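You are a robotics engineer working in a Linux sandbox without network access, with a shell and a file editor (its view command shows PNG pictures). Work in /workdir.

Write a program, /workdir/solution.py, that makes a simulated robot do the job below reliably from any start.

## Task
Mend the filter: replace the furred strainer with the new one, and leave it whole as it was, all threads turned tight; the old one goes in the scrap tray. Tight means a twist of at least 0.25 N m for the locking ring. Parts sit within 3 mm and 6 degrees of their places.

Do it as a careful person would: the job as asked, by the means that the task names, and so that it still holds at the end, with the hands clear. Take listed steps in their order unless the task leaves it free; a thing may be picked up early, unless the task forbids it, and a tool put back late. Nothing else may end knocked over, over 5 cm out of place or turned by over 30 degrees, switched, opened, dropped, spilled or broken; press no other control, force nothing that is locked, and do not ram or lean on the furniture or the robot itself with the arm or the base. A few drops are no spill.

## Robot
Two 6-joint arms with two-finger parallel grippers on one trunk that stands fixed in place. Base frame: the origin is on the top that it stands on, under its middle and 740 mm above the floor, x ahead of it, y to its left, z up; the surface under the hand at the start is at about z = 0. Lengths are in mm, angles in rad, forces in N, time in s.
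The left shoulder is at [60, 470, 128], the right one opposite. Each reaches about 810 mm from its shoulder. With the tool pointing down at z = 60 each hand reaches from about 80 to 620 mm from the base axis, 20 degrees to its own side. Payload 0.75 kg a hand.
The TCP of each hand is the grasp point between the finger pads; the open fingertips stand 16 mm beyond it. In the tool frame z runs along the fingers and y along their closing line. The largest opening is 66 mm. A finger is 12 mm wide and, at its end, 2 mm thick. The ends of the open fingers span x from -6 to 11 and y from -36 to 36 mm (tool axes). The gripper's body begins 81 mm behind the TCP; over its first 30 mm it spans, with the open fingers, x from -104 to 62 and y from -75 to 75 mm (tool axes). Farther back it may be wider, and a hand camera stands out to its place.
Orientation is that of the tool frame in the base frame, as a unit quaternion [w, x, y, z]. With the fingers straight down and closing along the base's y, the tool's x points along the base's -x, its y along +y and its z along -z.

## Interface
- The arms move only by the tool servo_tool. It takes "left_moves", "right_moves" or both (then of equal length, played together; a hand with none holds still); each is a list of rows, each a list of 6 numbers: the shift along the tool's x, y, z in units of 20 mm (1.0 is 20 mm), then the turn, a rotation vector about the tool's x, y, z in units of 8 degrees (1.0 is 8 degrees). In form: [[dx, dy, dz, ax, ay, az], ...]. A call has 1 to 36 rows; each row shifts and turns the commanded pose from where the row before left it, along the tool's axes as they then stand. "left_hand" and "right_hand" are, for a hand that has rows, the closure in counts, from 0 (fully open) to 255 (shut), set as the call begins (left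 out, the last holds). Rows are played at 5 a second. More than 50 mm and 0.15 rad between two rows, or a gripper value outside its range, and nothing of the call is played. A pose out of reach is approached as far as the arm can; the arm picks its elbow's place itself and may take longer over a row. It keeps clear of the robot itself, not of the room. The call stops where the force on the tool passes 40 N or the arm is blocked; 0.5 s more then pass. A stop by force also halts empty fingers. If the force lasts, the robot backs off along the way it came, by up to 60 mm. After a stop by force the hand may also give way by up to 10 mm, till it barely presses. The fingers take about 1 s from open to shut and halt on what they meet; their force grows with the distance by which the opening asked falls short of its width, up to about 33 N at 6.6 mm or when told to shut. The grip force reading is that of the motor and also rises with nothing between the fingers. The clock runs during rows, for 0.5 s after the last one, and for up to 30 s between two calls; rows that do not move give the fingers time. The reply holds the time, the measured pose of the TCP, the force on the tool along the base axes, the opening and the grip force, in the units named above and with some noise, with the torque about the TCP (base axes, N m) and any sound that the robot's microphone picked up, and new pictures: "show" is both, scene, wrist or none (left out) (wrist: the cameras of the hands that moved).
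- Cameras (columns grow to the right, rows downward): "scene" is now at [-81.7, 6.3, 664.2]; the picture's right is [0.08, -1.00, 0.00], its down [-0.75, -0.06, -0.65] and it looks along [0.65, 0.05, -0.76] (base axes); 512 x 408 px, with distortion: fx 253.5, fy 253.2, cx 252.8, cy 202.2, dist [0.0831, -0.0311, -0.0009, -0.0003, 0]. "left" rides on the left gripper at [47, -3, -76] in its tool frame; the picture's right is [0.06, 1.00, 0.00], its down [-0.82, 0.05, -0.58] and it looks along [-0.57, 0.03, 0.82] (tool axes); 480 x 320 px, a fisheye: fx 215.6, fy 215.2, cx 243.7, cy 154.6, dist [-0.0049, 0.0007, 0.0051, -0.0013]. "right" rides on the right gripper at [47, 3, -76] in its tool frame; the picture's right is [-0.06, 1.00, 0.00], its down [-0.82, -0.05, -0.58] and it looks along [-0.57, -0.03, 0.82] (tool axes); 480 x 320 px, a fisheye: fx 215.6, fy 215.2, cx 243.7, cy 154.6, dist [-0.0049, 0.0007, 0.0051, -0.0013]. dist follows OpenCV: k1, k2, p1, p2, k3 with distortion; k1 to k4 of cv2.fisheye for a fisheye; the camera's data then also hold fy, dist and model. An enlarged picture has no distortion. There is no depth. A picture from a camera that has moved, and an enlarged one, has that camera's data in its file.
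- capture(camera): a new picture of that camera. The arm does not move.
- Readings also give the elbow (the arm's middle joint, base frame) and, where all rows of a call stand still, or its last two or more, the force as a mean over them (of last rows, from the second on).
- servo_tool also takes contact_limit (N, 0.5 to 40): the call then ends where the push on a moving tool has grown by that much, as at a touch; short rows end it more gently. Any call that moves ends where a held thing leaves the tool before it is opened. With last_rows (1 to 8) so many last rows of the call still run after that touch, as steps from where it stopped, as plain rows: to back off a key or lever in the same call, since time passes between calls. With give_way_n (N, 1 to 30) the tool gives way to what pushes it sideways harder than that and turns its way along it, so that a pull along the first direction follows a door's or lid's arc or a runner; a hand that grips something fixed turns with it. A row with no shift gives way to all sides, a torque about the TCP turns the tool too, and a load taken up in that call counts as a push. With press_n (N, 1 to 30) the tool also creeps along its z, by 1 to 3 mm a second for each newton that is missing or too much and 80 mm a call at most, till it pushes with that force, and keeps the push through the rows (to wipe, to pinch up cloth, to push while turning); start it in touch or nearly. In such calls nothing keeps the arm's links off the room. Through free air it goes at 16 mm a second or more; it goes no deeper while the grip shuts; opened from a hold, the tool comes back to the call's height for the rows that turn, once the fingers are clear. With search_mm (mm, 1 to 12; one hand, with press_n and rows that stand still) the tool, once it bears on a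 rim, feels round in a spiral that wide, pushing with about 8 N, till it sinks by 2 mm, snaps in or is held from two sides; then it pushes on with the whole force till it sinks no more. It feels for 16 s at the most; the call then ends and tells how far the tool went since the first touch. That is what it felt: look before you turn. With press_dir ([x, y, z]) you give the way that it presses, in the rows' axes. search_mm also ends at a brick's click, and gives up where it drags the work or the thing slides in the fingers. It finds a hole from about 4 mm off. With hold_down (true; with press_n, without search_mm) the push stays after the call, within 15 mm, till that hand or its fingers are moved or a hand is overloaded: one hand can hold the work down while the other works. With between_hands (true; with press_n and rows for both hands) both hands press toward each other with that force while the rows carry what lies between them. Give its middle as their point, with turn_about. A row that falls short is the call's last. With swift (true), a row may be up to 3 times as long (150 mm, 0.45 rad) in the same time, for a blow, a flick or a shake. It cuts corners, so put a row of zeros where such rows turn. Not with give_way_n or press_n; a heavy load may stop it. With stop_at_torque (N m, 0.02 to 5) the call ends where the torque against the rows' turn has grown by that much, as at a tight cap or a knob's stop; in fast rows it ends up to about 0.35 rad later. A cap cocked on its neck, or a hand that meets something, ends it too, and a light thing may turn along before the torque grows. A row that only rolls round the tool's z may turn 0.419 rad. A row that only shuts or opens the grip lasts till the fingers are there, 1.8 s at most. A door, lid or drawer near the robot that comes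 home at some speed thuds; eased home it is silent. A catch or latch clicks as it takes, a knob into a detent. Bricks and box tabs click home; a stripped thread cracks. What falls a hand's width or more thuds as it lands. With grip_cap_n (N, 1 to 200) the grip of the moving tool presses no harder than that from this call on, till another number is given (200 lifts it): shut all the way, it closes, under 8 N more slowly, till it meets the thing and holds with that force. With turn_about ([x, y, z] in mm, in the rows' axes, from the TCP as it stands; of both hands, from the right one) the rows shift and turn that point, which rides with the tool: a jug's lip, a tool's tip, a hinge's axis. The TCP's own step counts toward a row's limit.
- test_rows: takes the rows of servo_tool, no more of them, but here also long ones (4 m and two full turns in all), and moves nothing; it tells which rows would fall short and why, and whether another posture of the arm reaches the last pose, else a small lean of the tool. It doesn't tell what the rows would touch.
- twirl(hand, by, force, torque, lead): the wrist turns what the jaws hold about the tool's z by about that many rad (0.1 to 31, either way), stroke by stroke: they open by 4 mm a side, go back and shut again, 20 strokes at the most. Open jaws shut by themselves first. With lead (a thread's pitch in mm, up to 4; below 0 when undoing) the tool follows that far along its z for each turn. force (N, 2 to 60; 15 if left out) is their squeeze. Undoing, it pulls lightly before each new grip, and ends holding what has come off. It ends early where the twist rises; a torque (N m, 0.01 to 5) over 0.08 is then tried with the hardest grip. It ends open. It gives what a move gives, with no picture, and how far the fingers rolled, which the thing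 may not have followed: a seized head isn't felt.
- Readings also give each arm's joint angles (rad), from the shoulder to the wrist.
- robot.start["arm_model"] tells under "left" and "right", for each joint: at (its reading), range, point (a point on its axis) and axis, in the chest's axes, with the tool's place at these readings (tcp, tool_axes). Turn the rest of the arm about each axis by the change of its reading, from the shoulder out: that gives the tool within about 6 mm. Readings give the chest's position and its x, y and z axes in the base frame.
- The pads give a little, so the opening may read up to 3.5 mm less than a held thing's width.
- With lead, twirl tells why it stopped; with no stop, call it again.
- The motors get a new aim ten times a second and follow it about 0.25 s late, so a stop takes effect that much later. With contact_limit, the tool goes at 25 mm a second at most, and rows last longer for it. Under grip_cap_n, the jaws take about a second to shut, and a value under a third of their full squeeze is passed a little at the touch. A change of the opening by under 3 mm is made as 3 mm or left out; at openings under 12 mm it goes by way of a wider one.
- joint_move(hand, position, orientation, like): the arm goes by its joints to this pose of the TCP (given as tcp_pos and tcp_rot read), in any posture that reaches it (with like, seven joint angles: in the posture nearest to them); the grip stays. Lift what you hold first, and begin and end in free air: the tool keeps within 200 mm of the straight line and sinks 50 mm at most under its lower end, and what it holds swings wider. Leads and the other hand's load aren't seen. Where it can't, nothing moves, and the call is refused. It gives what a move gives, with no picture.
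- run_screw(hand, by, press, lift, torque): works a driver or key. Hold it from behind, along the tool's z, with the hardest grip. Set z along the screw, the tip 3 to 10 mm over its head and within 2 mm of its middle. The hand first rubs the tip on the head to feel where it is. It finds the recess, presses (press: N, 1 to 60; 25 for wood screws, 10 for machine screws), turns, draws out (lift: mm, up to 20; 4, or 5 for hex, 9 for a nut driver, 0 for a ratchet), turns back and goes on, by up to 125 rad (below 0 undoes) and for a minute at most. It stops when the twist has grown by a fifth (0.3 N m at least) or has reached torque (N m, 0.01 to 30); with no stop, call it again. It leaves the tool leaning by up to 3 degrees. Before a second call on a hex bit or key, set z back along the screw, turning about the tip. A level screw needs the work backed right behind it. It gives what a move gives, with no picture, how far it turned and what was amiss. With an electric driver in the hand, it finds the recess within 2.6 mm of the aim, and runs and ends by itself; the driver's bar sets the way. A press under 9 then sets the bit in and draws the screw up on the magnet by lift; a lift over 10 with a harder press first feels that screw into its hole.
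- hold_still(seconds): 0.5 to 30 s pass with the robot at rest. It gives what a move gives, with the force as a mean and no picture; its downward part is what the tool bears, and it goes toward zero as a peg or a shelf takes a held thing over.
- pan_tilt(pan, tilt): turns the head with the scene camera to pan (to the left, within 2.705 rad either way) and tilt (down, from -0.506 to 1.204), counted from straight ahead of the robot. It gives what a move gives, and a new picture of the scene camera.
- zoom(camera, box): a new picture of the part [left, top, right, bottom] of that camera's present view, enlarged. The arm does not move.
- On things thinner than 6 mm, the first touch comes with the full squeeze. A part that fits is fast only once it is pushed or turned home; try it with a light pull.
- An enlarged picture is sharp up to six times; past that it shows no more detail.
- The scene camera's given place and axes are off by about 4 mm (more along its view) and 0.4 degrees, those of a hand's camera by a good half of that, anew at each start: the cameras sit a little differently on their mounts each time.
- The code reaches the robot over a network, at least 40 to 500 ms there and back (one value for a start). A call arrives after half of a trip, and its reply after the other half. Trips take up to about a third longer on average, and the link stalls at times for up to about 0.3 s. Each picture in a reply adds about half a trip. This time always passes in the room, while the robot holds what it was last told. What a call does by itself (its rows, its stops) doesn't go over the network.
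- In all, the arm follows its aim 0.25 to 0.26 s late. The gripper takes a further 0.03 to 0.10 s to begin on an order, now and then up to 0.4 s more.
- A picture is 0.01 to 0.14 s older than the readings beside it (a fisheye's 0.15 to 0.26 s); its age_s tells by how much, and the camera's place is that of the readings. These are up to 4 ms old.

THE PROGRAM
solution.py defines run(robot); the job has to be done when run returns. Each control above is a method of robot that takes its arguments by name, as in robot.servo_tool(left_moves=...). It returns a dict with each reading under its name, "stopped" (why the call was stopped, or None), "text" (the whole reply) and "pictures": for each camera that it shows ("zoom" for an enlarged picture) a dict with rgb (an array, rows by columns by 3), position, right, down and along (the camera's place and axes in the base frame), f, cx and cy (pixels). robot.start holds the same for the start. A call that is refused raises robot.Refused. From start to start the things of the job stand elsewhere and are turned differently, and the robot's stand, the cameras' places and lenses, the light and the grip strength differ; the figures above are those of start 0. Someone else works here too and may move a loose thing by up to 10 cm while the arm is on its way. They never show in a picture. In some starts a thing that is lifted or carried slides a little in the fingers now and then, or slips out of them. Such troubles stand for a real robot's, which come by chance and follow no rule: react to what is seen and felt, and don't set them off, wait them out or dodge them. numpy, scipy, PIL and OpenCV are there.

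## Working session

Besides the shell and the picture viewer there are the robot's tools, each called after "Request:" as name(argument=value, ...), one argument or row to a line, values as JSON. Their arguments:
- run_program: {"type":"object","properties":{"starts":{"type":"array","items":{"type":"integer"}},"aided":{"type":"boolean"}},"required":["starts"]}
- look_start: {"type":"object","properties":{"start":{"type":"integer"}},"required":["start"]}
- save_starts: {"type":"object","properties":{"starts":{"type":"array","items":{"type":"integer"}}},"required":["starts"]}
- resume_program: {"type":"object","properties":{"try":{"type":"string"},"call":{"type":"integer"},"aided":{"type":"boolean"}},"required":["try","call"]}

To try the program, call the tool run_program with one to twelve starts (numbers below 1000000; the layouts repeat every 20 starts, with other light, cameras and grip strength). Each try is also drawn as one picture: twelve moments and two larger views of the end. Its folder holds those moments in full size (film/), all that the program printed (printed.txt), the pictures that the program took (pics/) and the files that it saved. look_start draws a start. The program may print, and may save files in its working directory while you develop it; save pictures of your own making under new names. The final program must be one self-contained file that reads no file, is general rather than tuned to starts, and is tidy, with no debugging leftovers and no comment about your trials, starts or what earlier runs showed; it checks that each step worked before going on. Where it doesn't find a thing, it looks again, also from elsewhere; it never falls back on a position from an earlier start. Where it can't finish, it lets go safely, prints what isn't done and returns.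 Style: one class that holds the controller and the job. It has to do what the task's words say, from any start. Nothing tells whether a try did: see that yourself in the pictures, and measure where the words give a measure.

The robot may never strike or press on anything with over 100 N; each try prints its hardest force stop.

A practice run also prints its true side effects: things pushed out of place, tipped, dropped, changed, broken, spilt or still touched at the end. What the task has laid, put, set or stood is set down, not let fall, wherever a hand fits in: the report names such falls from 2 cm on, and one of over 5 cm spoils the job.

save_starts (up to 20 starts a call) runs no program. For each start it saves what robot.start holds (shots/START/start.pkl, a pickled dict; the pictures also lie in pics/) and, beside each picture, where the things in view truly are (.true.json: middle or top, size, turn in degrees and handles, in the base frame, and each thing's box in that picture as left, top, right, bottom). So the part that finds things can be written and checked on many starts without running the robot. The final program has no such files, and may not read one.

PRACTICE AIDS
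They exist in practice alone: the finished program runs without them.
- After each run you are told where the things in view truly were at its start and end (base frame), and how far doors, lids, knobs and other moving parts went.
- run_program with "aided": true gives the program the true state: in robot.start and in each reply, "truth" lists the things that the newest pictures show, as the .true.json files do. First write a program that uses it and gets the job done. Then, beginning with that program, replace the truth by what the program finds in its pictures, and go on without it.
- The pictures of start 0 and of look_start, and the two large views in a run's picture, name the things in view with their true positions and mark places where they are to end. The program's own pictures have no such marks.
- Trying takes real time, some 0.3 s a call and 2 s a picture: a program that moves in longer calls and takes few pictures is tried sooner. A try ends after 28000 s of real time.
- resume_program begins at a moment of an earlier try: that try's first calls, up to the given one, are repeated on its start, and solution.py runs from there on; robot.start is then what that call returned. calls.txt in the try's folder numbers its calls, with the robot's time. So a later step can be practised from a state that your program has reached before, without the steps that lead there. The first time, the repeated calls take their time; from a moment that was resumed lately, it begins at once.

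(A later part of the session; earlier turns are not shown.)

```bash
cd /workdir && sed -n 420,760p dev/main.py
```

```text
        pose = self.forward(hand, q)[0]
        for aim in aims:
            span = gap(pose, self.forward(hand, aim)[0])
            n = 1 + int(max(np.linalg.norm(span[:3]) / 40, np.linalg.norm(span[3:]) / 0.13, np.abs(aim - q).max() / 0.2))
            for i in range(1, n + 1):
                last, pose = pose, self.forward(hand, q + (aim - q) * i / n)[0]
                step = gap(np.eye(4), inverse(last) @ pose)
                rows.append(np.r_[step[:3] / 20, step[3:] / np.radians(8)].tolist())
            q = aim
        self.aim[hand] = q
        return rows

    def send(self, hand, rows, **options):
        """Play the rows. Returns why they were stopped, if they were."""
        for i in range(0, len(rows), 36):
            stopped = self.call("servo_tool", **{hand + "_moves": rows[i:i + 36]}, **options)["stopped"]
            if stopped:
                self.aim[hand] = self.joints(hand) - self.belief[SLOT[hand]]
                self.way[hand] = np.zeros(6)
                self.doubt[hand][:, 0, 0] += 1e-2 ** 2
                return stopped
        return None

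    def follow(self, hand, path, free=True, **options):
        """Lead the joints through the path, aiming ahead of each by what its friction holds back."""
        lag, offset, begin = self.lag[hand], self.belief[SLOT[hand]], self.joints(hand)
        q, aim, aims, driven = begin, self.aim[hand], [], np.zeros(6, bool)
        for goal in path:
            going = np.abs(goal - q) > 5e-4
            self.way[hand] = np.where(going, np.sign(goal - q), self.way[hand])
            q = np.where(going, goal, q)
            aim = np.where(going, q - offset + lag[:, 0] + self.way[hand] * lag[:, 1], aim)
            aims.append(aim)
            driven |= going
        stopped = self.send(hand, self.rows_to(hand, aims), **options)
        if stopped:
            raise RuntimeError(stopped)
        if free:
            self.learn_lag(hand, driven, np.abs(q - begin)[:5].max())

    def learn_lag(self, hand, driven, distance):
        """A Kalman step on each driven joint's sag and friction, from how far it trails its aim."""
        lag, trail = self.lag[hand], self.aim[hand] - self.joints(hand) + self.belief[SLOT[hand]]
        drift = 1e-3 + 0.02 * distance
        for j in np.flatnonzero(driven):
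            doubt = self.doubt[hand][j] + variances(drift, 30 * drift * FRICTION_LAG[j])
            h = np.array([1, self.way[hand][j]])
            gain = doubt @ h / (h @ doubt @ h + (1e-3 + 0.1 * FRICTION_LAG[j]) ** 2)
            lag[j] += gain * (trail[j] - h @ lag[j])
            lag[j, 1] = np.clip(lag[j, 1], 0.3 * FRICTION_LAG[j], 2.0 * FRICTION_LAG[j])
            self.doubt[hand][j] = doubt - np.outer(gain, h @ doubt)

    def go(self, hand, *goals, step=25.0, **options):
        """Move the tool along straight lines through the poses."""
        q, path = self.joints(hand), []
        pose = self.forward(hand, q)[0]
        for goal in goals:
            span = gap(pose, goal)
            n = 1 + int(max(np.linalg.norm(span[:3]) / step, np.linalg.norm(span[3:]) / 0.1))
            for t in np.arange(1, n + 1) / n:
                q = self.backward(hand, frame(pose[:3, 3] + t * span[:3], turn(t * span[3:]) @ pose[:3, :3]), q)
                path.append(q)
            pose = goal
        self.follow(hand, path, **options)

    def travel(self, hand, place, height=TRAVEL_HEIGHT):
        """Go to the place from above, crossing the table no lower than the height."""
        here = self.point(hand)
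        height = max(height, place[2])
        rise = [frame(UP * (height - here[2])) @ self.pose(hand)] if here[2] < height - 8 else []
        across = np.linspace(np.r_[here[:2], max(height, here[2])], np.r_[place[:2], height],
                             2 + int(np.linalg.norm(place[:2] - here[:2]) / 74))[1:]
        down = [place] if height > place[2] else []
        self.go(hand, *rise, *(self.station(hand, p) for p in [*across, *down]))

    def settle(self, hand, place, within, swing=0.0):
        """Bring the guided point to rest at the place."""
        goal = self.station(hand, place, swing)
        for _ in range(8):
            q, miss = self.joints(hand), place - self.point(hand)
            pose, jacobian = self.forward(hand, q)
            lean = np.linalg.norm(gap(pose, goal)[3:])
            if np.linalg.norm(miss * [1, 1, 0.35]) < within and lean < 0.02:
                break
            if np.linalg.norm(self.force(hand)) > 22:
                raise RuntimeError("something is in the way of the %s hand" % hand)
            if lean < 0.015:
                lever = jacobian[:3, :3] + np.cross(jacobian[3:, :3].T, self.point(hand) - pose[:3, 3]).T
                q[:3] += lever.T @ np.linalg.solve(lever @ lever.T + np.eye(3) * 300, miss)
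                self.follow(hand, [q])
            else:
                self.go(hand, goal)
        self.debug("settle", _, place - self.point(hand))  # DEBUG

    def lower(self, hand, place, step=2.5):
        """Go down toward the place, step by step, until something bears the hand. Returns the height."""
        free_force = self.force(hand)[2]
        for z in np.arange(self.point(hand)[2] - step, place[2] - step / 2, -step):
            self.go(hand, self.station(hand, np.r_[place[:2], z]))
            force = self.force(hand)
            self.debug("lower", z, self.point(hand) - np.r_[place[:2], z], force)  # DEBUG
            if force[2] > max(free_force, 1.0) + 4.5 or np.linalg.norm(force) > 22:
                break
            free_force += 0.3 * min(force[2] - free_force, 1.0)
        return self.point(hand)[2]

    def relax(self, hand):
        """Aim where the joints are, so that the hand neither presses nor springs back."""
        self.way[hand] = np.zeros(6)
        self.send(hand, self.rows_to(hand, [self.joints(hand) - self.belief[SLOT[hand]] + self.lag[hand][:, 0]]))

    def jaws(self, hand, shut):
        self.send(hand, [[0.0] * 6], **{hand + "_hand": 255 if shut else 0})
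        return self.reading[hand + "_opening"]

    def release(self, hand):
        self.relax(hand)
        self.jaws(hand, False)
        self.held[hand] = None
        self.guide[hand] = frame(GRIP_POINT, self.guide[hand][:3, :3])

    def rest(self, hand):
        """Take the hand out of the way, to its own side."""
        x, y, _ = self.arm[hand]["point"][0]
        name = self.held[hand]
        if not name:
            self.guide[hand] = grip_frame(0.35)
        height = carrying_height(name) if name else TRAVEL_HEIGHT
        self.travel(hand, np.array([x + 256, y - 45 * np.sign(y), height if name else 240]), height)

    def withdraw(self, hand):
        """Leave off whatever the hand was doing; it keeps a part that it still holds."""
        name = self.held[hand]
        if name and abs(self.jaws(hand, True) - PARTS[name].width) < 4:
            self.inspect_load(hand)
        else:
            self.release(hand)
        self.rest(hand)

    def make_room(self, hand):
        if self.active not in (None, hand):
            self.rest(self.active)
        self.active = hand

    def use(self, hand):
        """Make room for this hand at the filter, and calibrate it there the first time."""
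        self.make_room(hand)
        if hand not in self.registered:
            for lean in (0.0, 0.2, -0.2):
                self.go(hand, self.pose(hand) @ self.guide[hand] @ inverse(grip_frame(lean)))
                self.guide[hand] = grip_frame(lean)
                if self.calibrate_mount(hand):
                    break
            self.guide[hand] = grip_frame(0.35)
            self.view_head(hand, 100, 210)
            self.view_head(hand, 60, 170)
            self.registered.add(hand)

    # ---- vision ----

    def head(self, z=0.0):
        return np.r_[self.belief[SLOT["head"]][:2], z]

    def camera(self, name):
        return camera_pose(self.lens[name]) if name == "scene" else self.pose(name) @ self.mount[name]

    def enlarge(self, camera, points):
        """An enlarged picture of points that are given in the camera's axes."""
        lens = self.lens[camera]
        size = np.array(lens["rgb"].shape[1::-1])
        pixels = project(lens, points)
        low = np.clip(pixels.min(0) - 6, 0, size - 30)
        high = np.clip(pixels.max(0) + 6, low + 30, size)
        return self.call("zoom", camera=camera, box=[int(v) for v in (*low, *high)])["pictures"]["zoom"]

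    def blocked(self, hand, picture, by_load):
        """Where the fingers, and on request what they hold, cover the hand's picture."""
        half = [0, self.reading[hand + "_opening"] / 2, 0]
        hulls = [(FINGER_HULL + half) * [1, side, 1] for side in (1, -1)]
        if by_load and self.held[hand]:
            hulls += [moved(self.guide[hand], hull_points([piece], 1.5)) for piece in self.shape(self.held[hand])]
        mask = np.zeros(picture["rgb"].shape[:2], np.uint8)
        for hull in hulls:
            pixels = project(picture, moved(inverse(self.mount[hand]), hull))
            cv2.fillConvexPoly(mask, cv2.convexHull(np.clip(pixels, -5e3, 5e3).astype(np.int32)), 1)
        return mask > 0

    def shape(self, name, fitted=False):
        """A part's shape as it is now: the ring rides on the thread, hangs on the bowl or lies around it."""
        if name == "bowl" and fitted:
            return raised(RING, self.ring_height - PARTS[name].seat) + GLASS
        if name == "bowl" and name in self.held.values():
            return raised(RING, -RING_HANG) + GLASS
        return PARTS[name].shape

    def filter_shape(self):
        if "bowl" in self.stack:
            return PLATE + raised(RING, self.ring_height) + [INSIDES]
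        return PLATE + ([piece for name in self.stack for piece in raised(PARTS[name].shape, PARTS[name].seat)] or SEAT)

    def sight(self, camera, guesses, shape, prior, search=0.0, is_load=False):
        """Fit a shape that is expected at one of these poses, or within the search from it."""
        eye = self.camera(camera)
        hull = hull_points([piece for piece in shape if piece.tint], search + 4)
        picture = self.enlarge(camera, np.concatenate([moved(inverse(eye) @ guess, hull) for guess in guesses]))
        blocked = self.blocked(camera, picture, not is_load) if camera in HANDS else None
        reaches = (5, 3, 1.5, 1) if np.isscalar(shape[0].size) and not is_load else (14, 8, 5, 3, 1.5, 1)
        best = None
        for guess, span in product(guesses, (0, search) if search else (0,)):
            start = gap(np.eye(4), inverse(guess) @ scan(picture, eye, guess, shape, span)[1])
            change, covariance, share = fit_outline(picture, inverse(eye) @ guess, partial(outline, shape), prior, reaches, blocked, start)
            if best is None or share > best.share + 0.05:
                best = Fit(nudged(guess, change), change, covariance, share)
            if best.share > 0.96:
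                break
        self.debug_fit(camera, shape, best, picture)  # DEBUG
        return best

    def calibrate_mount(self, hand):
        """Find where the hand's camera sits, from the edges of the fingers."""
        half = [0, self.reading[hand + "_opening"] / 2, 0]
        rows = np.concatenate([np.stack(np.broadcast_arrays(np.linspace(a, b, 14) + half, unit(b - a), out), 1)
                               for a, b, out in np.array(FINGER_EDGES)])
        rows = np.r_[rows, rows * [1, -1, 1]]
        seen = inverse(self.mount[hand])
        picture = self.enlarge(hand, moved(seen, np.r_[rows[:, 0] + 4, rows[:, 0] - 4]))
        change, _, share = fit_outline(picture, seen, lambda eye: [("black", rows)],
                                       variances(4, 4, 4, 0.003, 0.003, 0.003), (8, 4, 2, 1, 1))
        self.debug("mount", hand, change * [1, 1, 1, 57, 57, 57], share, picture=picture)  # DEBUG
        if share > 0.6:
            self.mount[hand] = inverse(nudged(seen, change))
        return share > 0.6

    def unsettle_head(self, shift, yaw):
        self.spread[SLOT["head"], SLOT["head"]] += variances(shift, shift, yaw)

    def look(self, hand):
        """Correct the arm's joint offsets and the head's pose from a picture of the filter."""
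        shape = self.filter_shape()
        self.spread[SLOT[hand], SLOT[hand]] += np.eye(6) * 2e-3 ** 2
        for search in (0 if hand in self.registered else 60, 40):
            head = frame(self.head(), turn(UP * self.belief[-1]))
            tool, jacobian = self.forward(hand, self.joints(hand))
            jacobian[:3] += np.cross(jacobian[3:].T, head[:3, 3] - tool[:3, 3]).T
            slope = np.zeros((6, 15))
            slope[:, SLOT[hand]] = -jacobian
            slope[[0, 1, 5], SLOT["head"]] = np.eye(3)
            slope = np.kron(np.eye(2), head[:3, :3].T) @ slope
            prior = slope @ self.spread @ slope.T + variances(0.3, 0.3, 0.3, 1e-3, 1e-3, 1e-3)
            _, change, covariance, share = self.sight(hand, [head], shape, prior, search)
            self.debug("  surprise", change @ inverse(prior) @ change)  # DEBUG
            if share > 0.65 and change @ inverse(prior) @ change < 40:
                gain = self.spread @ slope.T @ inverse(prior)
                self.belief += gain @ change
                self.spread -= gain @ (prior - covariance) @ gain.T
                self.debug_head(hand)  # DEBUG
                return
            self.unsettle_head(20, 0.15)
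            self.spread[SLOT[hand], SLOT[hand]] += np.eye(6) * 8e-3 ** 2
        raise RuntimeError("the filter is not where it was")

    def view_head(self, hand, back, height):
        """Look at the filter from a little way off."""
        place = self.head(height) - back * np.r_[unit(self.outward(hand, self.head())), 0]
        self.travel(hand, place, height)
        self.look(hand)

    def inspect(self, hand, name, search=0.0):
        """Measure where a part stands on the table or a tray."""
        guess = frame(np.r_[self.places[name][:2], 2])
        fit = self.sight(hand, [guess], self.shape(name), variances(15, 15, 4, 0.01, 0.01, 1e-3), search)
        if fit.share < 0.55:
            raise RuntimeError("the %s is not where it was" % name)
        self.places[name] = fit.pose[:3, 3]
        self.debug_part(name, fit.pose)  # DEBUG

    def inspect_load(self, hand):
        """Measure how the part sits in the fingers: it may have slid down or swung between them."""
        name, tool = self.held[hand], self.pose(hand)
        hold = moved(inverse(self.as_gripped[hand]), GRIP_POINT)
        guesses = [tool @ self.as_gripped[hand] @ frame(hold, turn([0, swing, 0])) @ frame(-hold - UP * slide)
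                   for swing in (0, -0.25, 0.25) for slide in np.arange(0, max(PARTS[name].top - hold[2], 0) + 6, 8)]
        lever = np.eye(6)
        lever[0, 4], lever[1, 3] = -hold[2], hold[2]
        fit = self.sight(hand, guesses, self.shape(name), lever @ variances(1.5, 0.5, 3, 0.02, 0.06, 1e-3) @ lever.T, is_load=True)
        if fit.share > 0.5:
            self.guide[hand] = inverse(tool) @ fit.pose
        self.debug_part(name, self.pose(hand) @ self.guide[hand])  # DEBUG

    def is_seated(self, camera, name, head):
        """Whether the part is seen to sit squarely in its place on the head."""
        fit = self.sight(camera, [head @ frame(UP * PARTS[name].seat)], self.shape(name, True), variances(1, 1, 4, 0.03, 0.03, 1e-3))
        self.debug_part(name, fit.pose)  # DEBUG
        return fit.share > 0.6 and abs(fit.change[2]) < 4 and np.linalg.norm(fit.change[3:]) < 0.1

    def overview(self, camera):
        return self.call("capture", camera=camera)["pictures"][camera]

    def find(self, camera, shape):
        """Search all that the camera sees of the table. Returns the thing's pose, or None."""
        picture, eye = self.overview(camera), self.camera(camera)
        yaws = [0.0] if np.isscalar(shape[0].size) else np.arange(0, np.pi, 0.2)
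        tiles = product(*(np.arange(low + TILE / 2, high, TILE) for low, high in WORKSPACE.T), yaws)
        found = [scan(picture, eye, frame([x, y, 0], turn(UP * yaw)), shape, TILE / 2) for x, y, yaw in tiles]
        for _, guess in sorted(found, key=lambda hit: -hit[0])[:3]:
            fit = self.sight(camera, [guess], shape, variances(15, 15, 4, 0.007, 0.007, 0.2))
            if fit.share > 0.6:
                return fit.pose
        return None

    def locate(self, name, shape):
        """Find a thing with the scene camera or, failing that, with a hand's camera from above."""
        pose = self.find("scene", shape)
        for hand, x in product(HANDS, (150, 280)):
            if pose is None and not self.held[hand]:
                self.make_room(hand)
                self.guide[hand] = grip_frame(0.1)
                self.travel(hand, np.array([x, 0.55 * self.arm[hand]["point"][0, 1], 240]))
                pose = self.find(hand, shape)
                self.rest(hand)
        if pose is None:
            raise RuntimeError("the %s is not to be seen" % name)
        self.debug_part(name, pose)  # DEBUG
        return pose

    def free_spot(self, hand):
        """A place on the bare table where the hand can stand a part, and later fetch the others."""
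        cells = np.stack(np.meshgrid(*(np.arange(low, high + 60, 5.0) for low, high in WORKSPACE.T)), -1)
        pixels = project(self.table, moved(inverse(self.camera("scene")), np.dstack([cells, cells[..., 0] * 0])))
        colours = cv2.blur(sample(log_colours(self.table), pixels), (3, 3))
        colours -= np.median(colours, axis=(0, 1))
        light = colours.mean(2, keepdims=True)
        bare = (np.abs(colours - light).max(2) < 0.05) & (np.abs(light[..., 0]) < 0.6) & in_view(self.table, pixels)
        room = 5 * cv2.distanceTransform(np.pad(bare, 1).astype(np.uint8), cv2.DIST_L2, 5)[1:-1, 1:-1]
        way, reach = unit(self.outward(hand, cells)), np.linalg.norm(self.outward(hand, cells), axis=2)
        apart = np.min([np.linalg.norm(cells - place[:2] + shift, axis=2) for place in (self.head(), *self.places.values())
                        for shift in (0, -50 * way, 50 * unit(self.outward(hand, place)))], axis=0)
        from_mast = np.linalg.norm(cells - np.maximum((cells * way).sum(2, keepdims=True), 0) * way, axis=2)
        margin = np.min([room - 45, apart - 115, from_mast - 130, reach - 260, 540 - reach, 415 - cells[..., 0], cells[..., 0] - 30], axis=0)
        score = np.minimum(margin, 18) - 0.03 * np.linalg.norm(cells - self.head()[:2], axis=2)
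        best = np.unravel_index(score.argmax(), score.shape)
```

```bash
cd /workdir && sed -n 760,1090p dev/main.py
```

```text
        best = np.unravel_index(score.argmax(), score.shape)
        self.debug("spot", hand, cells[best], margin[best], picture=dict(rgb=np.dstack([bare * 120, (margin > 0) * 255, (score > score.max() - .01) * 255]).astype(np.uint8)))  # DEBUG
        if room[best] < 35:
            raise RuntimeError("there is no room on the table")
        return np.r_[cells[best], 0]

    # ---- the ring ----

    def ring_place(self):
        return self.head(self.ring_height + RING_GRIP)

    def swing(self, hand, start, end, lift=0.0, free=True, **options):
        """Carry the hand round the filter's axis; a gripped ring rises or sinks along its thread."""
        climb = 0 if free else PITCH / (2 * np.pi)
        angles = np.linspace(start, end, 2 + int(abs(end - start) / 0.095))[1:]
        heights = np.clip(self.ring_height + climb * (angles - start), RING_TIGHT, RING_FREE)
        self.ring_height = heights[-1]
        path = [self.station(hand, self.head(z + RING_GRIP + lift), a) for z, a in zip(heights, angles)]
        self.go(hand, *path, free=free, **options)

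    def swing_range(self, hand):
        """The swings between which the wrist keeps clear of the camera's mast."""
        angles = np.linspace(-RING_SWING, RING_SWING, 19)
        wrists = np.array([moved(self.station(hand, self.ring_place(), a), -200 * UP) for a in angles])
        angles = angles[(np.linalg.norm(wrists[:, :2], axis=1) > 135) | (np.abs(angles) < 0.35)]
        return angles[0], angles[-1]

    def reach_for_ring(self, hand):
        """Straddle the bowl, calibrate over the whole swing and come down to the ring."""
        self.use(hand)
        self.guide[hand] = grip_frame(RING_LEAN)
        self.view_head(hand, 50, 170)
        self.go(hand, self.station(hand, self.head(140)), self.station(hand, self.head(95)))
        low, high = self.swing_range(hand)
        for start, end in ((0, low), (low, high), (high, 0)):
            self.go(hand, *(self.station(hand, self.head(95), a) for a in np.linspace(start, end, 7)[1:]))
            self.look(hand)
        self.settle(hand, self.head(85), 1.5)
        self.go(hand, self.station(hand, self.ring_place()), step=8)
        return low, high

    def grip_ring(self, hand, start, end):
        """Swing the open fingers to the start of a stroke and shut them on the ring."""
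        self.swing(hand, start, end)
        self.look(hand)
        self.settle(hand, self.ring_place(), 1.2, end)
        if abs(self.jaws(hand, True) - RING_WIDTH) > 2.5:
            raise RuntimeError("the fingers missed the ring")
        self.unsettle_head(1.0, 0.01)

    def leave_ring(self, hand, angle):
        self.go(hand, self.station(hand, self.head(85), angle), step=8)
        self.go(hand, *(self.station(hand, self.head(100), a) for a in np.linspace(angle, 0, 7)))

    def measure_ring(self, hand):
        """The height at which the ring is seen."""
        self.look(hand)
        fit = self.sight(hand, [frame(self.head(self.ring_height))], RING, variances(0.7, 0.7, 4, 0.02, 0.02, 1e-3))
        self.debug_part("ring", fit.pose)  # DEBUG
        if fit.share < 0.4:
            raise RuntimeError("the ring is not to be seen")
        return fit.pose[2, 3]

    def twist(self, hand):
        """The torque about the filter's axis that resists tightening."""
        lever = (self.pose(hand)[:3, 3] - self.head()) / 1000
        return self.reading[hand + "_moment"][2] + np.cross(lever, self.force(hand))[2]

    def unscrew(self):
        """Turn the ring back until it comes up off its thread."""
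        hand = self.nearest_hand(self.head())
        low, high = self.reach_for_ring(hand)
        angle, came_up = 0.0, False
        for _ in range(int(4 * 2 * np.pi / (high - low))):
            self.grip_ring(hand, angle, low)
            angle, came_up = high, self.loosening_stroke(hand, low, high)
            self.relax(hand)
            self.jaws(hand, False)
            if came_up:
                break
        self.leave_ring(hand, angle)
        height = self.measure_ring(hand)
        if not came_up or height < RING_FREE - 3:
            self.ring_height = np.clip(height, RING_TIGHT, RING_FREE)
            raise RuntimeError("the ring is still on its thread")
        self.ring_height, self.screwed = RING_FREE, False

    def loosening_stroke(self, hand, start, end):
        """Turn the gripped ring, with a light pull near the thread's end. Returns whether it came up."""
        height = self.point(hand)[2]
        pull = RING_PULL if self.ring_height > RING_FREE - 1.3 else 0.0
        self.swing(hand, start, end, height + pull - self.ring_place()[2], free=False, stop_at_torque=JAM_TWIST)
        self.debug("rise", pull, self.point(hand)[2] - height)  # DEBUG
        self.debug_stroke(hand)  # DEBUG
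        came_up = pull > 0 and self.point(hand)[2] > height + pull / 2
        if came_up:
            self.go(hand, self.station(hand, self.head(height + 1), end), free=False)
        return came_up

    def tighten(self):
        hand = self.nearest_hand(self.head())
        low, high = self.reach_for_ring(hand)
        angle, twists, self.screwed = 0.0, [], True
        for _ in range(int(5 * 2 * np.pi / (high - low))):
            self.grip_ring(hand, angle, high)
            angle = self.tightening_stroke(hand, high, low, twists)
            self.debug_stroke(hand)  # DEBUG
            self.relax(hand)
            self.jaws(hand, False)
            if at_stop(twists):
                break
        self.unsettle_head(3.0, 0.1)
        self.leave_ring(hand, angle)
        if self.measure_ring(hand) > RING_TIGHT + 3:
            self.unscrew()
            raise RuntimeError("the ring does not go down its thread")
        if np.mean(excess(twists)[-2:]) < TWIST_ENOUGH:
            raise RuntimeError("the ring is not tight")
        self.tight = True

    def tightening_stroke(self, hand, angle, end, twists):
        """Turn the gripped ring, in ever smaller steps as it nears its stop. Returns the swing reached."""
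        while angle > end + 1e-6 and not at_stop(twists):
            step = 0.05 if excess(twists)[-1] > 0.13 else 0.12 if self.ring_height < RING_TIGHT + 1.2 else 0.6
            step = min(step, angle - end)
            self.swing(hand, angle, angle - step, free=False)
            angle -= step
            twists.append(self.twist(hand))
            self.debug("twist", angle, self.ring_height, twists[-1], excess(twists)[-1], self.force(hand))  # DEBUG
        return angle

    # ---- the parts ----

    def whereabouts(self, hand, name, search=0.0):
        """Look at a part and return where its foot is."""
        if name in self.stack:
            self.look(hand)
            return self.head(PARTS[name].seat)
        self.inspect(hand, name, search)
        return self.places[name]

    def take(self, hand, name, goal):
        """Grip a part, lift it clear and check that it came."""
        part, fitted = PARTS[name], name in self.stack
        foot = self.head(part.seat) if fitted else self.places[name]
        self.use(hand)
        self.guide[hand] = grip_frame(self.lean_for(hand, max(TRAVEL_HEIGHT, carrying_height(name) + part.grip), foot, goal))
        self.travel(hand, foot + UP * (part.top + 25) - 20 * np.r_[unit(self.outward(hand, foot)), 0])
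        foot = self.whereabouts(hand, name, 25)
        self.go(hand, self.station(hand, foot + UP * (part.top + 18)))
        foot = self.whereabouts(hand, name)
        self.go(hand, self.station(hand, foot + UP * (part.grip + 8)), step=12)
        foot = self.whereabouts(hand, name)
        self.settle(hand, foot + UP * part.grip, 1.0)
        opening = self.jaws(hand, True)
        self.debug("take", name, opening, self.force(hand))  # DEBUG
        if abs(opening - part.width) > 2:
            raise RuntimeError("the fingers missed the %s" % name)
        x, _, z = moved(inverse(self.pose(hand) @ self.guide[hand]), foot)
        self.guide[hand] = self.as_gripped[hand] = self.guide[hand] @ frame([x, 0, z])
        self.held[hand] = name
        self.places.pop(name, None)
        if fitted:
            self.stack.remove(name)
            self.unsettle_head(0.5, 0.005)
        for rise in (3, 7, 12):
            self.go(hand, self.station(hand, foot + UP * rise), free=False)
            self.debug("lift", rise, self.point(hand) - foot, self.force(hand))  # DEBUG
            if self.force(hand)[2] < -11:
                self.go(hand, self.station(hand, foot), free=False)
                self.release(hand)
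                if fitted and name == "bowl":
                    self.stack.append(name)
                    self.screwed = True
                raise RuntimeError("the %s is stuck" % name)
        self.go(hand, self.station(hand, np.r_[foot[:2], carrying_height(name)]), step=12)
        self.check_load(hand)

    def check_load(self, hand):
        name = self.held[hand]
        if abs(self.reading[hand + "_opening"] - PARTS[name].width) > 4:
            raise RuntimeError("the %s has slipped out" % name)
        self.inspect_load(hand)

    def carry(self, hand, place):
        """Bring the held part over the place, checking just short of it that it still hangs clear."""
        height = carrying_height(self.held[hand])
        back = (self.point(hand) - place)[:2]
        for stop in [place[:2] + 75 * unit(back)] * int(np.linalg.norm(back) > 90) + [place[:2]]:
            self.travel(hand, np.r_[stop, height], height)
            self.check_load(hand)

    def let_go(self, hand):
        """Open the fingers round the standing part and draw them up past its top."""
        top, foot = PARTS[self.held[hand]].top, self.point(hand)
        self.release(hand)
        self.go(hand, self.station(hand, foot + UP * (top + 22)), step=12)
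        return foot

    def set_down(self, hand, place):
        name = self.held[hand]
        self.carry(hand, place)
        self.go(hand, self.station(hand, place + UP * 45))
        self.check_load(hand)
        self.go(hand, self.station(hand, place + UP * 18), step=8)
        self.go(hand, self.station(hand, place + UP * 9), step=5)
        if self.lower(hand, place - UP * 12) > place[2] + 8:
            raise RuntimeError("something is under the %s" % name)
        self.places[name] = self.let_go(hand)
        self.inspect(hand, name, 12)

    def put_away(self, hand):
        """Stand the held part on the table, or the old strainer in the scrap tray."""
        self.make_room(hand)
        if self.held[hand] != "old strainer":
            return self.set_down(hand, self.free_spot(hand))
        self.carry(hand, self.places["scrap tray"])
        tray = self.find("scene", SCRAP_TRAY)
        if tray is not None:
            self.places["scrap tray"] = np.r_[tray[:2, 3], 4]
        self.set_down(hand, self.places["scrap tray"])

    def remove(self, name):
        """Take a part off the filter, or from where it should not be, and put it away."""
        place = self.places.get(name, self.head())
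        goal = self.places["scrap tray"] if name == "old strainer" else place
        hand = self.nearest_hand(place, goal)
        self.take(hand, name, goal)
        self.put_away(hand)

    def install(self, name):
        """Fetch a part and lower it onto the filter."""
        hand, part = self.nearest_hand(self.head(), self.places[name]), PARTS[name]
        self.take(hand, name, self.head())
        outward = np.r_[unit(self.outward(hand, self.head())), 0]
        for shift in (0, 0, -1.5, 1.5):
            self.carry(hand, self.head())
            self.travel(hand, self.head(part.entry + 22), 0)
            self.look(hand)
            self.check_load(hand)
            seat = self.head(part.seat) + shift * outward
            self.go(hand, self.station(hand, np.r_[seat[:2], part.entry + 12]), step=6)
            self.settle(hand, np.r_[seat[:2], part.entry + 6], 1.0)
            if self.lower(hand, seat - UP * 8) < part.seat + 4:
                break
        else:
            raise RuntimeError("the %s does not go on" % name)
        self.let_go(hand)
        self.stack.append(name)
        self.unsettle_head(0.5, 0.005)
        self.look(hand)
        if not self.is_seated(hand, name, frame(self.head())):
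            raise RuntimeError("the %s is not seated" % name)

    # ---- the job ----

    def take_stock(self):
        """Draw the hands back and find everything that is not in them."""
        for hand in sorted(HANDS, key=lambda hand: hand != self.active):
            self.withdraw(hand)
        self.active = None
        self.lens["scene"] = self.table = self.call("pan_tilt", pan=0.0, tilt=1.0)["pictures"]["scene"]
        head = self.locate("filter", PLATE)
        self.belief[SLOT["head"]] = *head[:2, 3], np.arctan2(head[1, 0], head[0, 0])
        self.unsettle_head(7, 0.012)
        free = [name for name in PARTS if name not in self.held.values()]
        if not self.screwed:
            while self.stack and not self.is_seated("scene", self.stack[-1], head):
                self.stack.pop()
            for name in free:
                if PARTS[name].tier == len(self.stack) and self.is_seated("scene", name, head):
                    self.stack.append(name)
        self.places = {"scrap tray": np.r_[self.locate("scrap tray", SCRAP_TRAY)[:2, 3], 4]}
        for name in free:
            if name not in self.stack:
                self.places[name] = np.r_[self.locate(name, self.shape(name))[:2, 3], 2]

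    def is_scrapped(self):
        return "old strainer" in self.places and np.linalg.norm(self.places["old strainer"] - self.places["scrap tray"]) < 60

    def undone(self):
        """What is left of the job."""
        left = [] if self.is_scrapped() else ["put the old strainer in the scrap tray"]
        left += ["fit the " + name for i, name in enumerate(ORDER) if self.stack[:i + 1] != ORDER[:i + 1]]
        return left + ([] if self.tight else ["tighten the ring"])

    def work(self):
        """Carry the job on from the state that it is in."""
        for hand in HANDS:
            if self.held[hand]:
                self.put_away(hand)
        while self.stack != ORDER[:len(self.stack)]:
            if self.screwed:
                self.unscrew()
            self.remove(self.stack[-1])
        if not self.is_scrapped():
            self.remove("old strainer")
        for name in ORDER[len(self.stack):]:
            self.install(name)
        if not self.tight:
            self.tighten()

    def give_up(self):
        """Set down what is held and take the hands clear."""
        for hand, action in product(HANDS, (self.withdraw, self.put_away, self.withdraw)):
            if self.held[hand] or action == self.withdraw:
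                try:
                    action(hand)
                except (RuntimeError, self.robot.Refused) as trouble:
                    print("Trouble: %s." % trouble)
        print("Not done: %s." % (", ".join(self.undone()) or "the last check"))

    def run(self):
        for _ in range(ATTEMPTS):
            try:
                self.take_stock()
                if not self.undone():
                    return print("The filter is mended.")
                self.work()
            except (RuntimeError, self.robot.Refused) as trouble:
                print("Trouble: %s." % trouble)
        self.give_up()


def run(robot):
    FilterChange(robot).run()
```

```bash
cd /workdir && cat dev/dbg2.py && ls runs | tail -20
```

```text
import pickle, os, time, traceback, builtins
np.set_printoptions(precision=2, suppress=True, linewidth=200)
TN = {'filter': 'inlet filter head', 'bowl': 'filter bowl', 'cap': 'centring cap', 'old strainer': 'furred strainer', 'ring': 'locking ring'}
LOG = open('log.txt', 'w')
def log(*a): builtins.print(*a, file=LOG, flush=True)
def print(*a): log(*a); builtins.print(*a, flush=True)
PKEYS = ('rgb', 'position', 'right', 'down', 'along', 'f', 'cx', 'cy', 'fy', 'dist', 'model')
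class D(FilterChange):
    ncall = 0; npic = 0; ncheck = 0; truth = {}; skip_stock = False
    def debug(self, *a, picture=None):
        tag = ''
        if picture is not None:
            I = cv2.resize(picture['rgb'][:, :, ::-1], None, fx=1.5, fy=1.5, interpolation=cv2.INTER_CUBIC)
            for m, t, _ in sorted(picture.get('marks', []), key=lambda m: -m[2])[:1]:
                for q in t: cv2.circle(I, tuple(int(x) for x in (q * 1.5 + .25).round()), 2, (0, 255, 0), -1)
                for q in m: cv2.circle(I, tuple(int(x) for x in (q * 1.5 + .25).round()), 1, (0, 0, 255), -1)
            os.makedirs('dbg', exist_ok=True); self.npic += 1
            tag = 'dbg/%03d_%d.jpg' % (self.ncall, self.npic); cv2.imwrite(tag, I, [1, 88])
        log('[%d]' % self.ncall, *[round(float(x), 2) if isinstance(x, (float, np.floating)) else x for x in a], tag)
    def debug_fit(self, camera, shape, fit, picture):
        k = [1, 1, 1, 57, 57, 57]
        self.debug('sight', camera, shape[0].tint, fit.change * k, np.sqrt(np.diag(fit.covariance)) * k, fit.share, 'n', len(picture.get('marks', [])), picture=picture)
    def sight(self, camera, guesses, shape, prior, *a, **k):
        keep = dict(camera=camera, pose=guesses[0], guesses=guesses, cam=self.camera(camera), shape=[tuple(p) for p in shape], prior=prior, a=a, k=k)
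        r = super().sight(camera, guesses, shape, prior, *a, **k)
        pic = {x: v for x, v in self.lastzoom.items() if x in PKEYS}
        os.makedirs('sights', exist_ok=True)
        pickle.dump(dict(keep, picture=pic, result=tuple(r)[1:], truth=dict(self.truth), blocked=np.packbits(self.blocked(camera, pic, not k.get('is_load'))) if camera in HANDS else None), open('sights/%03d.pkl' % self.ncall, 'wb'))
        return r
    def inspect_load(self, hand):
        g = self.guide[hand]; super().inspect_load(hand); d = gap(g, self.guide[hand])
        hold = moved(inverse(self.guide[hand]), GRIP_POINT); log('      hold', hold)
        if np.linalg.norm(d[:3]) > 6: print('[%d] load %s moved' % (self.ncall, self.held[hand]), d * [1, 1, 1, 57, 57, 57], 'hold', hold)
    def debug_head(self, hand):
        t = self.truth.get(TN['filter'])
        e = (self.head()[:2] - t['centre'][:2], round((np.degrees(self.belief[-1]) - t['yaw'] + 90) % 180 - 90, 1)) if t else ''
        log('      head', self.head()[:2], 'yaw %.1f' % np.degrees(self.belief[-1]), 'err', *e, 'off', self.belief[SLOT[hand]] * 1e3)
    def debug_part(self, name, pose):
        t = self.truth.get(TN.get(name, name)); e = ()
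        if t:
            h = t['size'][2] / 2; e = ('err', moved(pose, UP * h) - t['centre'], 'true tilt', t['tilt'])
        log('      part', name, pose[:3, 3], 'tilt', np.degrees(pose[:2, 2]), *e)
    def debug_stroke(self, hand):
        t = self.truth.get(TN['ring']); u = self.truth.get(TN['filter'])
        log('[%d] stroke' % self.ncall, 'ring %.1f' % self.ring_height, 'p', self.point(hand) - self.ring_place(), 'F', self.force(hand), 'tw %.2f' % self.twist(hand), self.reading[hand + '_opening'],
              *(('T ring', t['yaw'], t['foot_top_z'][0], 'head', u['centre'][:2], u['yaw']) if t and u else ()))
    def call(self, name, **k):
        r = super().call(name, **k); self.ncall += 1
        if name == 'zoom': self.lastzoom = r['pictures']['zoom']
        for t in r.get('truth') or []: self.truth[t['name']] = t
        if r.get('stopped'): print('[%d] STOPPED' % self.ncall, name, r['stopped'])
        extra = [l for l in r['text'].split('\n') if l and not l.startswith(('clock', 'left', 'right', 'chest', 'head pan', 'taken')) and 'f, cx and cy' not in l and 'stops so far' not in l]
        if extra: print('[%d] TEXT' % self.ncall, name, str(extra)[:150])
        return r
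    def checkpoint(self, label):
        name = 'c%d' % self.ncheck; self.ncheck += 1
        pickle.dump({k: v for k, v in self.__dict__.items() if k not in ('robot', 'lastzoom')}, open(name + '.pkl', 'wb'))
        log('CHECKPOINT', name, 'call', self.ncall, 'clock', self.reading.get('clock'), 'real %.0f' % (time.time() - T0), '=====', label)
        if LAST and label == LAST: raise SystemExit
    @classmethod
    def restore(cls, robot, path):
        s = cls.__new__(cls); s.__dict__.update(pickle.load(open('/workdir/runs/' + path + '.pkl', 'rb'))); s.robot = robot
        s.skip_stock = True
        return s
    @classmethod
    def fresh(cls, robot):
        s = cls(robot); s.truth = {t['name']: t for t in robot.start.get('truth', [])}
        return s
    def take_stock(self):
        if self.skip_stock: self.skip_stock = False; return
        self.checkpoint('stock'); super().take_stock(); log('STOCK', self.stack, self.places, self.held)
    def unscrew(self): self.checkpoint('unscrew'); super().unscrew()
    def remove(self, name): self.checkpoint('remove ' + name); super().remove(name)
    def install(self, name): self.checkpoint('install ' + name); super().install(name)
    def tighten(self): self.checkpoint('tighten'); super().tighten()
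    def tightening_stroke(self, hand, angle, end, twists):
        r = super().tightening_stroke(hand, angle, end, twists)
        if at_stop(twists): print('last twists', np.array(twists[-4:]), 'excess', excess(twists)[-2:])
        return r
T0 = time.time()
def run(robot):
    d = D.restore(robot, FROM) if FROM else D.fresh(robot)
    try: d.run()
    except SystemExit: pass
034_start48
034_start7
035_start50
035_start51
035_start52
035_start53
035_start54
035_start55
035_start56
035_start57
035_start58
035_start59
035_start60
035_start61
036_start13
036_start17
036_start2
036_start3
036_start6
036_start9
```

```bash
cd /workdir && tail -15 solution.py && grep -n "lift\|CHECKPOINT\|rise\|stroke" runs/036_start6/log.txt | head -60
```

```text
def show(d, hand, tag):
    t = d.truth['locking ring']; u = d.truth['inlet filter head']; b = d.truth.get('filter bowl', t)
    print(tag, 'F', d.force(hand), 'z %.1f' % (d.point(hand)[2] - Z0), 'ring', t['foot_top_z'][0], t['tilt'], t['yaw'], 'head', u['yaw'], u['foot_top_z'][0], u['tilt'], 'bowl', b['foot_top_z'][0], b['yaw'])
def run(robot):
    global Z0
    d = D.restore(robot, '036_start6/c2'); d.reading = robot.start; hand = d.active
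    for t in robot.start['truth']: d.truth[t['name']] = t
    d.aim[hand] = d.joints(hand) - d.belief[SLOT[hand]] + d.lag[hand][:, 0]; d.way[hand] = np.zeros(6)
    d.guide[hand] = grip_frame(0.35); p = d.pose(hand); Z0 = d.point(hand)[2]
    show(d, hand, 'begin')
    for z in (2, 4, 5, 6, 7, 8, 9, 10, 11, 12, 14, 16, 18, 20):
        d.go(hand, frame(UP * z) @ p, free=False); show(d, hand, z)
        if d.force(hand)[2] < -8: d.call('hold_still', seconds=1.5); show(d, hand, '  wait')
        if d.force(hand)[2] < -25: break
1:CHECKPOINT c0 call 0 clock 0.0 real 0 ===== stock
9:CHECKPOINT c1 call 13 clock 15.1 real 24 ===== unscrew
12:[17]   surprise 3.44 
15:[19]   surprise 0.92 
18:[21]   surprise 1.69 
21:[24]   surprise 3.1 
24:[26]   surprise 2.97 
27:[28]   surprise 1.8 
31:[34]   surprise 0.98 
34:[37] rise 0.0 0.21 
35:[37] stroke ring 45.6 p [-2.16  0.56 -0.7 ] F [-5.8 -7.4  1.3] tw -0.16 56.8 T ring 0.0 46.0 head [271.0, -15.0] -104.0
37:[41]   surprise 0.49 
40:[44] rise 0.0 0.31 
41:[44] stroke ring 46.1 p [-1.93  0.26  1.57] F [-3.9 -4.   0.5] tw -0.12 57.2 T ring 96.0 46.0 head [271.0, -15.0] -104.0
43:[48]   surprise 0.33 
46:[50] rise 0.0 0.18 
47:[50] stroke ring 46.7 p [-1.38  0.12  0.58] F [-3.4 -2.8 -0.8] tw -0.13 56.6 T ring -160.0 47.0 head [271.0, -15.0] -104.0
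49:[54]   surprise 0.22 
52:[56] rise 0.0 0.51 
53:[56] stroke ring 47.3 p [-1.83  0.4  -1.31] F [-3.4 -3.8 -0.5] tw -0.12 56.6 T ring -56.0 47.0 head [271.0, -16.0] -104.0
55:[60]   surprise 0.72 
58:[62] rise 0.0 0.19 
59:[62] stroke ring 47.9 p [-1.59  0.27  0.56] F [-3.2 -3.4 -0.8] tw -0.12 57.2 T ring 48.0 48.0 head [271.0, -17.0] -104.0
61:[66]   surprise 0.17 
64:[68] rise 0.0 0.12 
65:[68] stroke ring 48.4 p [-1.74 -0.37 -0.89] F [-4.2 -5.   1.2] tw -0.09 56.2 T ring 153.0 48.0 head [271.0, -17.0] -104.0
67:[72]   surprise 0.64 
70:[74] rise 0.0 0.01 
71:[74] stroke ring 49.0 p [-1.8   0.38 -0.63] F [-4.2 -5.4 -0.6] tw -0.08 56.8 T ring -102.0 49.0 head [270.0, -18.0] -104.0
73:[78]   surprise 0.32 
76:[85] rise 0.0 0.07 
77:[85] stroke ring 49.6 p [-1.92 -0.11  0.89] F [-4.  -2.3  0.1] tw -0.15 57.2 T ring 3.0 50.0 head [270.0, -19.0] -104.0
79:[89]   surprise 1.99 
82:[94] rise 0.0 -0.25 
83:[94] stroke ring 50.2 p [-1.21 -0.56 -0.15] F [-5.7 -8.3  1.4] tw -0.16 56.2 T ring 107.0 50.0 head [270.0, -20.0] -104.0
85:[98]   surprise 0.31 
88:[101] rise 5.0 -0.17 
89:[101] stroke ring 50.7 p [-1.21 -1.62 -0.45] F [-5.5 -5.5 -3.8] tw -0.16 56.8 T ring -148.0 51.0 head [270.0, -21.0] -104.0
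91:[105]   surprise 0.67 
94:[108] rise 5.0 7.18 
95:[108] stroke ring 51.0 p [-0.09  2.06  6.86] F [-3.1 -4.1  0. ] tw -0.08 56.8 T ring -44.0 58.0 head [269.0, -21.0] -104.0
97:[114]   surprise 0.23 
101:CHECKPOINT c2 call 115 clock 229.1 real 452 ===== remove bowl
103:[117]   surprise 1.44 
106:[119]   surprise 0.74 
109:[121]   surprise 0.13 
113:[126] lift 3 [0.34 0.38 4.12] [-1.2 -2.1 -3.3] 
114:[127] lift 7 [0.35 0.62 5.94] [ -0.3   0.1 -11.4] 
```

Request:
resume_program(
  try="036_start6",
  call=125,
  aided=true,
)

```text
start 6: the program ran to its end; ended at 253 s after 14 calls; force stops 0; side effects: wf bowl is still touched; picture: runs/037_start6/film.png
truly, at the start (base frame, mm): inlet filter head middle [272.0, -14.0, 36.0], turned -104.0 degrees; new strainer middle [252.0, 274.0, 43.0], turned -99.0 degrees; centring cap middle [272.0, -14.0, 136.0], turned -104.0 degrees; filter bowl middle [272.0, -14.0, 103.0], turned -104.0 degrees; locking ring middle [272.0, -14.0, 54.0], turned -104.0 degrees; furred strainer middle [272.0, -14.0, 97.0], turned -104.0 degrees; scrap top [337.0, -236.0, 4.0], turned -90.0 degrees; scrap tray middle [337.0, -236.0, 13.0], turned -90.0 degrees; cartridge tray middle [320.0, 319.0, 7.0], turned -99.0 degrees; filter leaflet middle [610.0, 48.0, 133.0], turned -90.0 degrees
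truly, at the end (base frame, mm): inlet filter head middle [269.0, -21.0, 36.0], turned -104.0 degrees; new strainer middle [252.0, 274.0, 43.0], turned -99.0 degrees; centring cap middle [269.0, -22.0, 136.0], turned -103.0 degrees; filter bowl middle [268.0, -23.0, 121.0], turned -59.0 degrees; locking ring middle [269.0, -23.0, 73.0], turned -13.0 degrees; furred strainer middle [269.0, -21.0, 97.0], turned -103.0 degrees; scrap top [337.0, -236.0, 4.0], turned -90.0 degrees; scrap tray middle [337.0, -236.0, 13.0], turned -90.0 degrees; cartridge tray middle [320.0, 319.0, 7.0], turned -99.0 degrees; filter leaflet middle [610.0, 48.0, 133.0], turned -90.0 degrees
begin F [ 2.2  2.  -0.2] z 0.0 ring 51.0 0 -29.0 head -104.0 0.0 0 bowl 54.0 -58.0
2 F [ 2.3  5.7 -3.5] z 5.6 ring 51.0 0 -29.0 head -104.0 0.0 0 bowl 59.0 -58.0
4 F [1.  0.2 0.5] z 6.6 ring 52.0 1 -14.0 head -104.0 0.0 0 bowl 59.0 -59.0
5 F [-0.2 -1.6 -0.8] z 6.8 ring 51.0 0 -14.0 head -104.0 0.0 0 bowl 59.0 -58.0
6 F [-0.2 -0.2 -1.5] z 6.7 ring 51.0 0 -14.0 head -104.0 0.0 0 bowl 59.0 -58.0
7 F [-0.2  0.4 -1.9] z 6.8 ring 51.0 0 -14.0 head -104.0 0.0 0 bowl 59.0 -58.0
8 F [ 0.3  0.4 -2.9] z 7.0 ring 51.0 0 -14.0 head -104.0 0.0 0 bowl 59.0 -58.0
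9 F [ 0.6 -0.5 -4.1] z 7.1 ring 51.0 0 -14.0 head -104.0 0.0 0 bowl 59.0 -58.0
10 F [-0.7  1.  -1.9] z 7.0 ring 51.0 2 -14.0 head -104.0 0.0 0 bowl 59.0 -58.0
11 F [-0.9  1.4 -1.7] z 7.0 ring 51.0 2 -14.0 head -104.0 0.0 0 bowl 59.0 -59.0
12 F [ 0.6  1.4 -2.1] z 7.2 ring 51.0 2 -14.0 head -104.0 0.0 0 bowl 60.0 -59.0
14 F [ 0.4  0.7 -2.5] z 17.8 ring 61.0 1 -14.0 head -104.0 0.0 0 bowl 70.0 -59.0
16 F [-1.7 -3.9 -2.4] z 18.1 ring 61.0 1 -13.0 head -104.0 0.0 0 bowl 70.0 -59.0
18 F [-1.7 -4.1 -1. ] z 18.9 ring 62.0 1 -13.0 head -104.0 0.0 0 bowl 71.0 -59.0
20 F [-1.9 -2.  -2.1] z 19.2 ring 63.0 1 -13.0 head -104.0 0.0 0 bowl 72.0 -59.0
```

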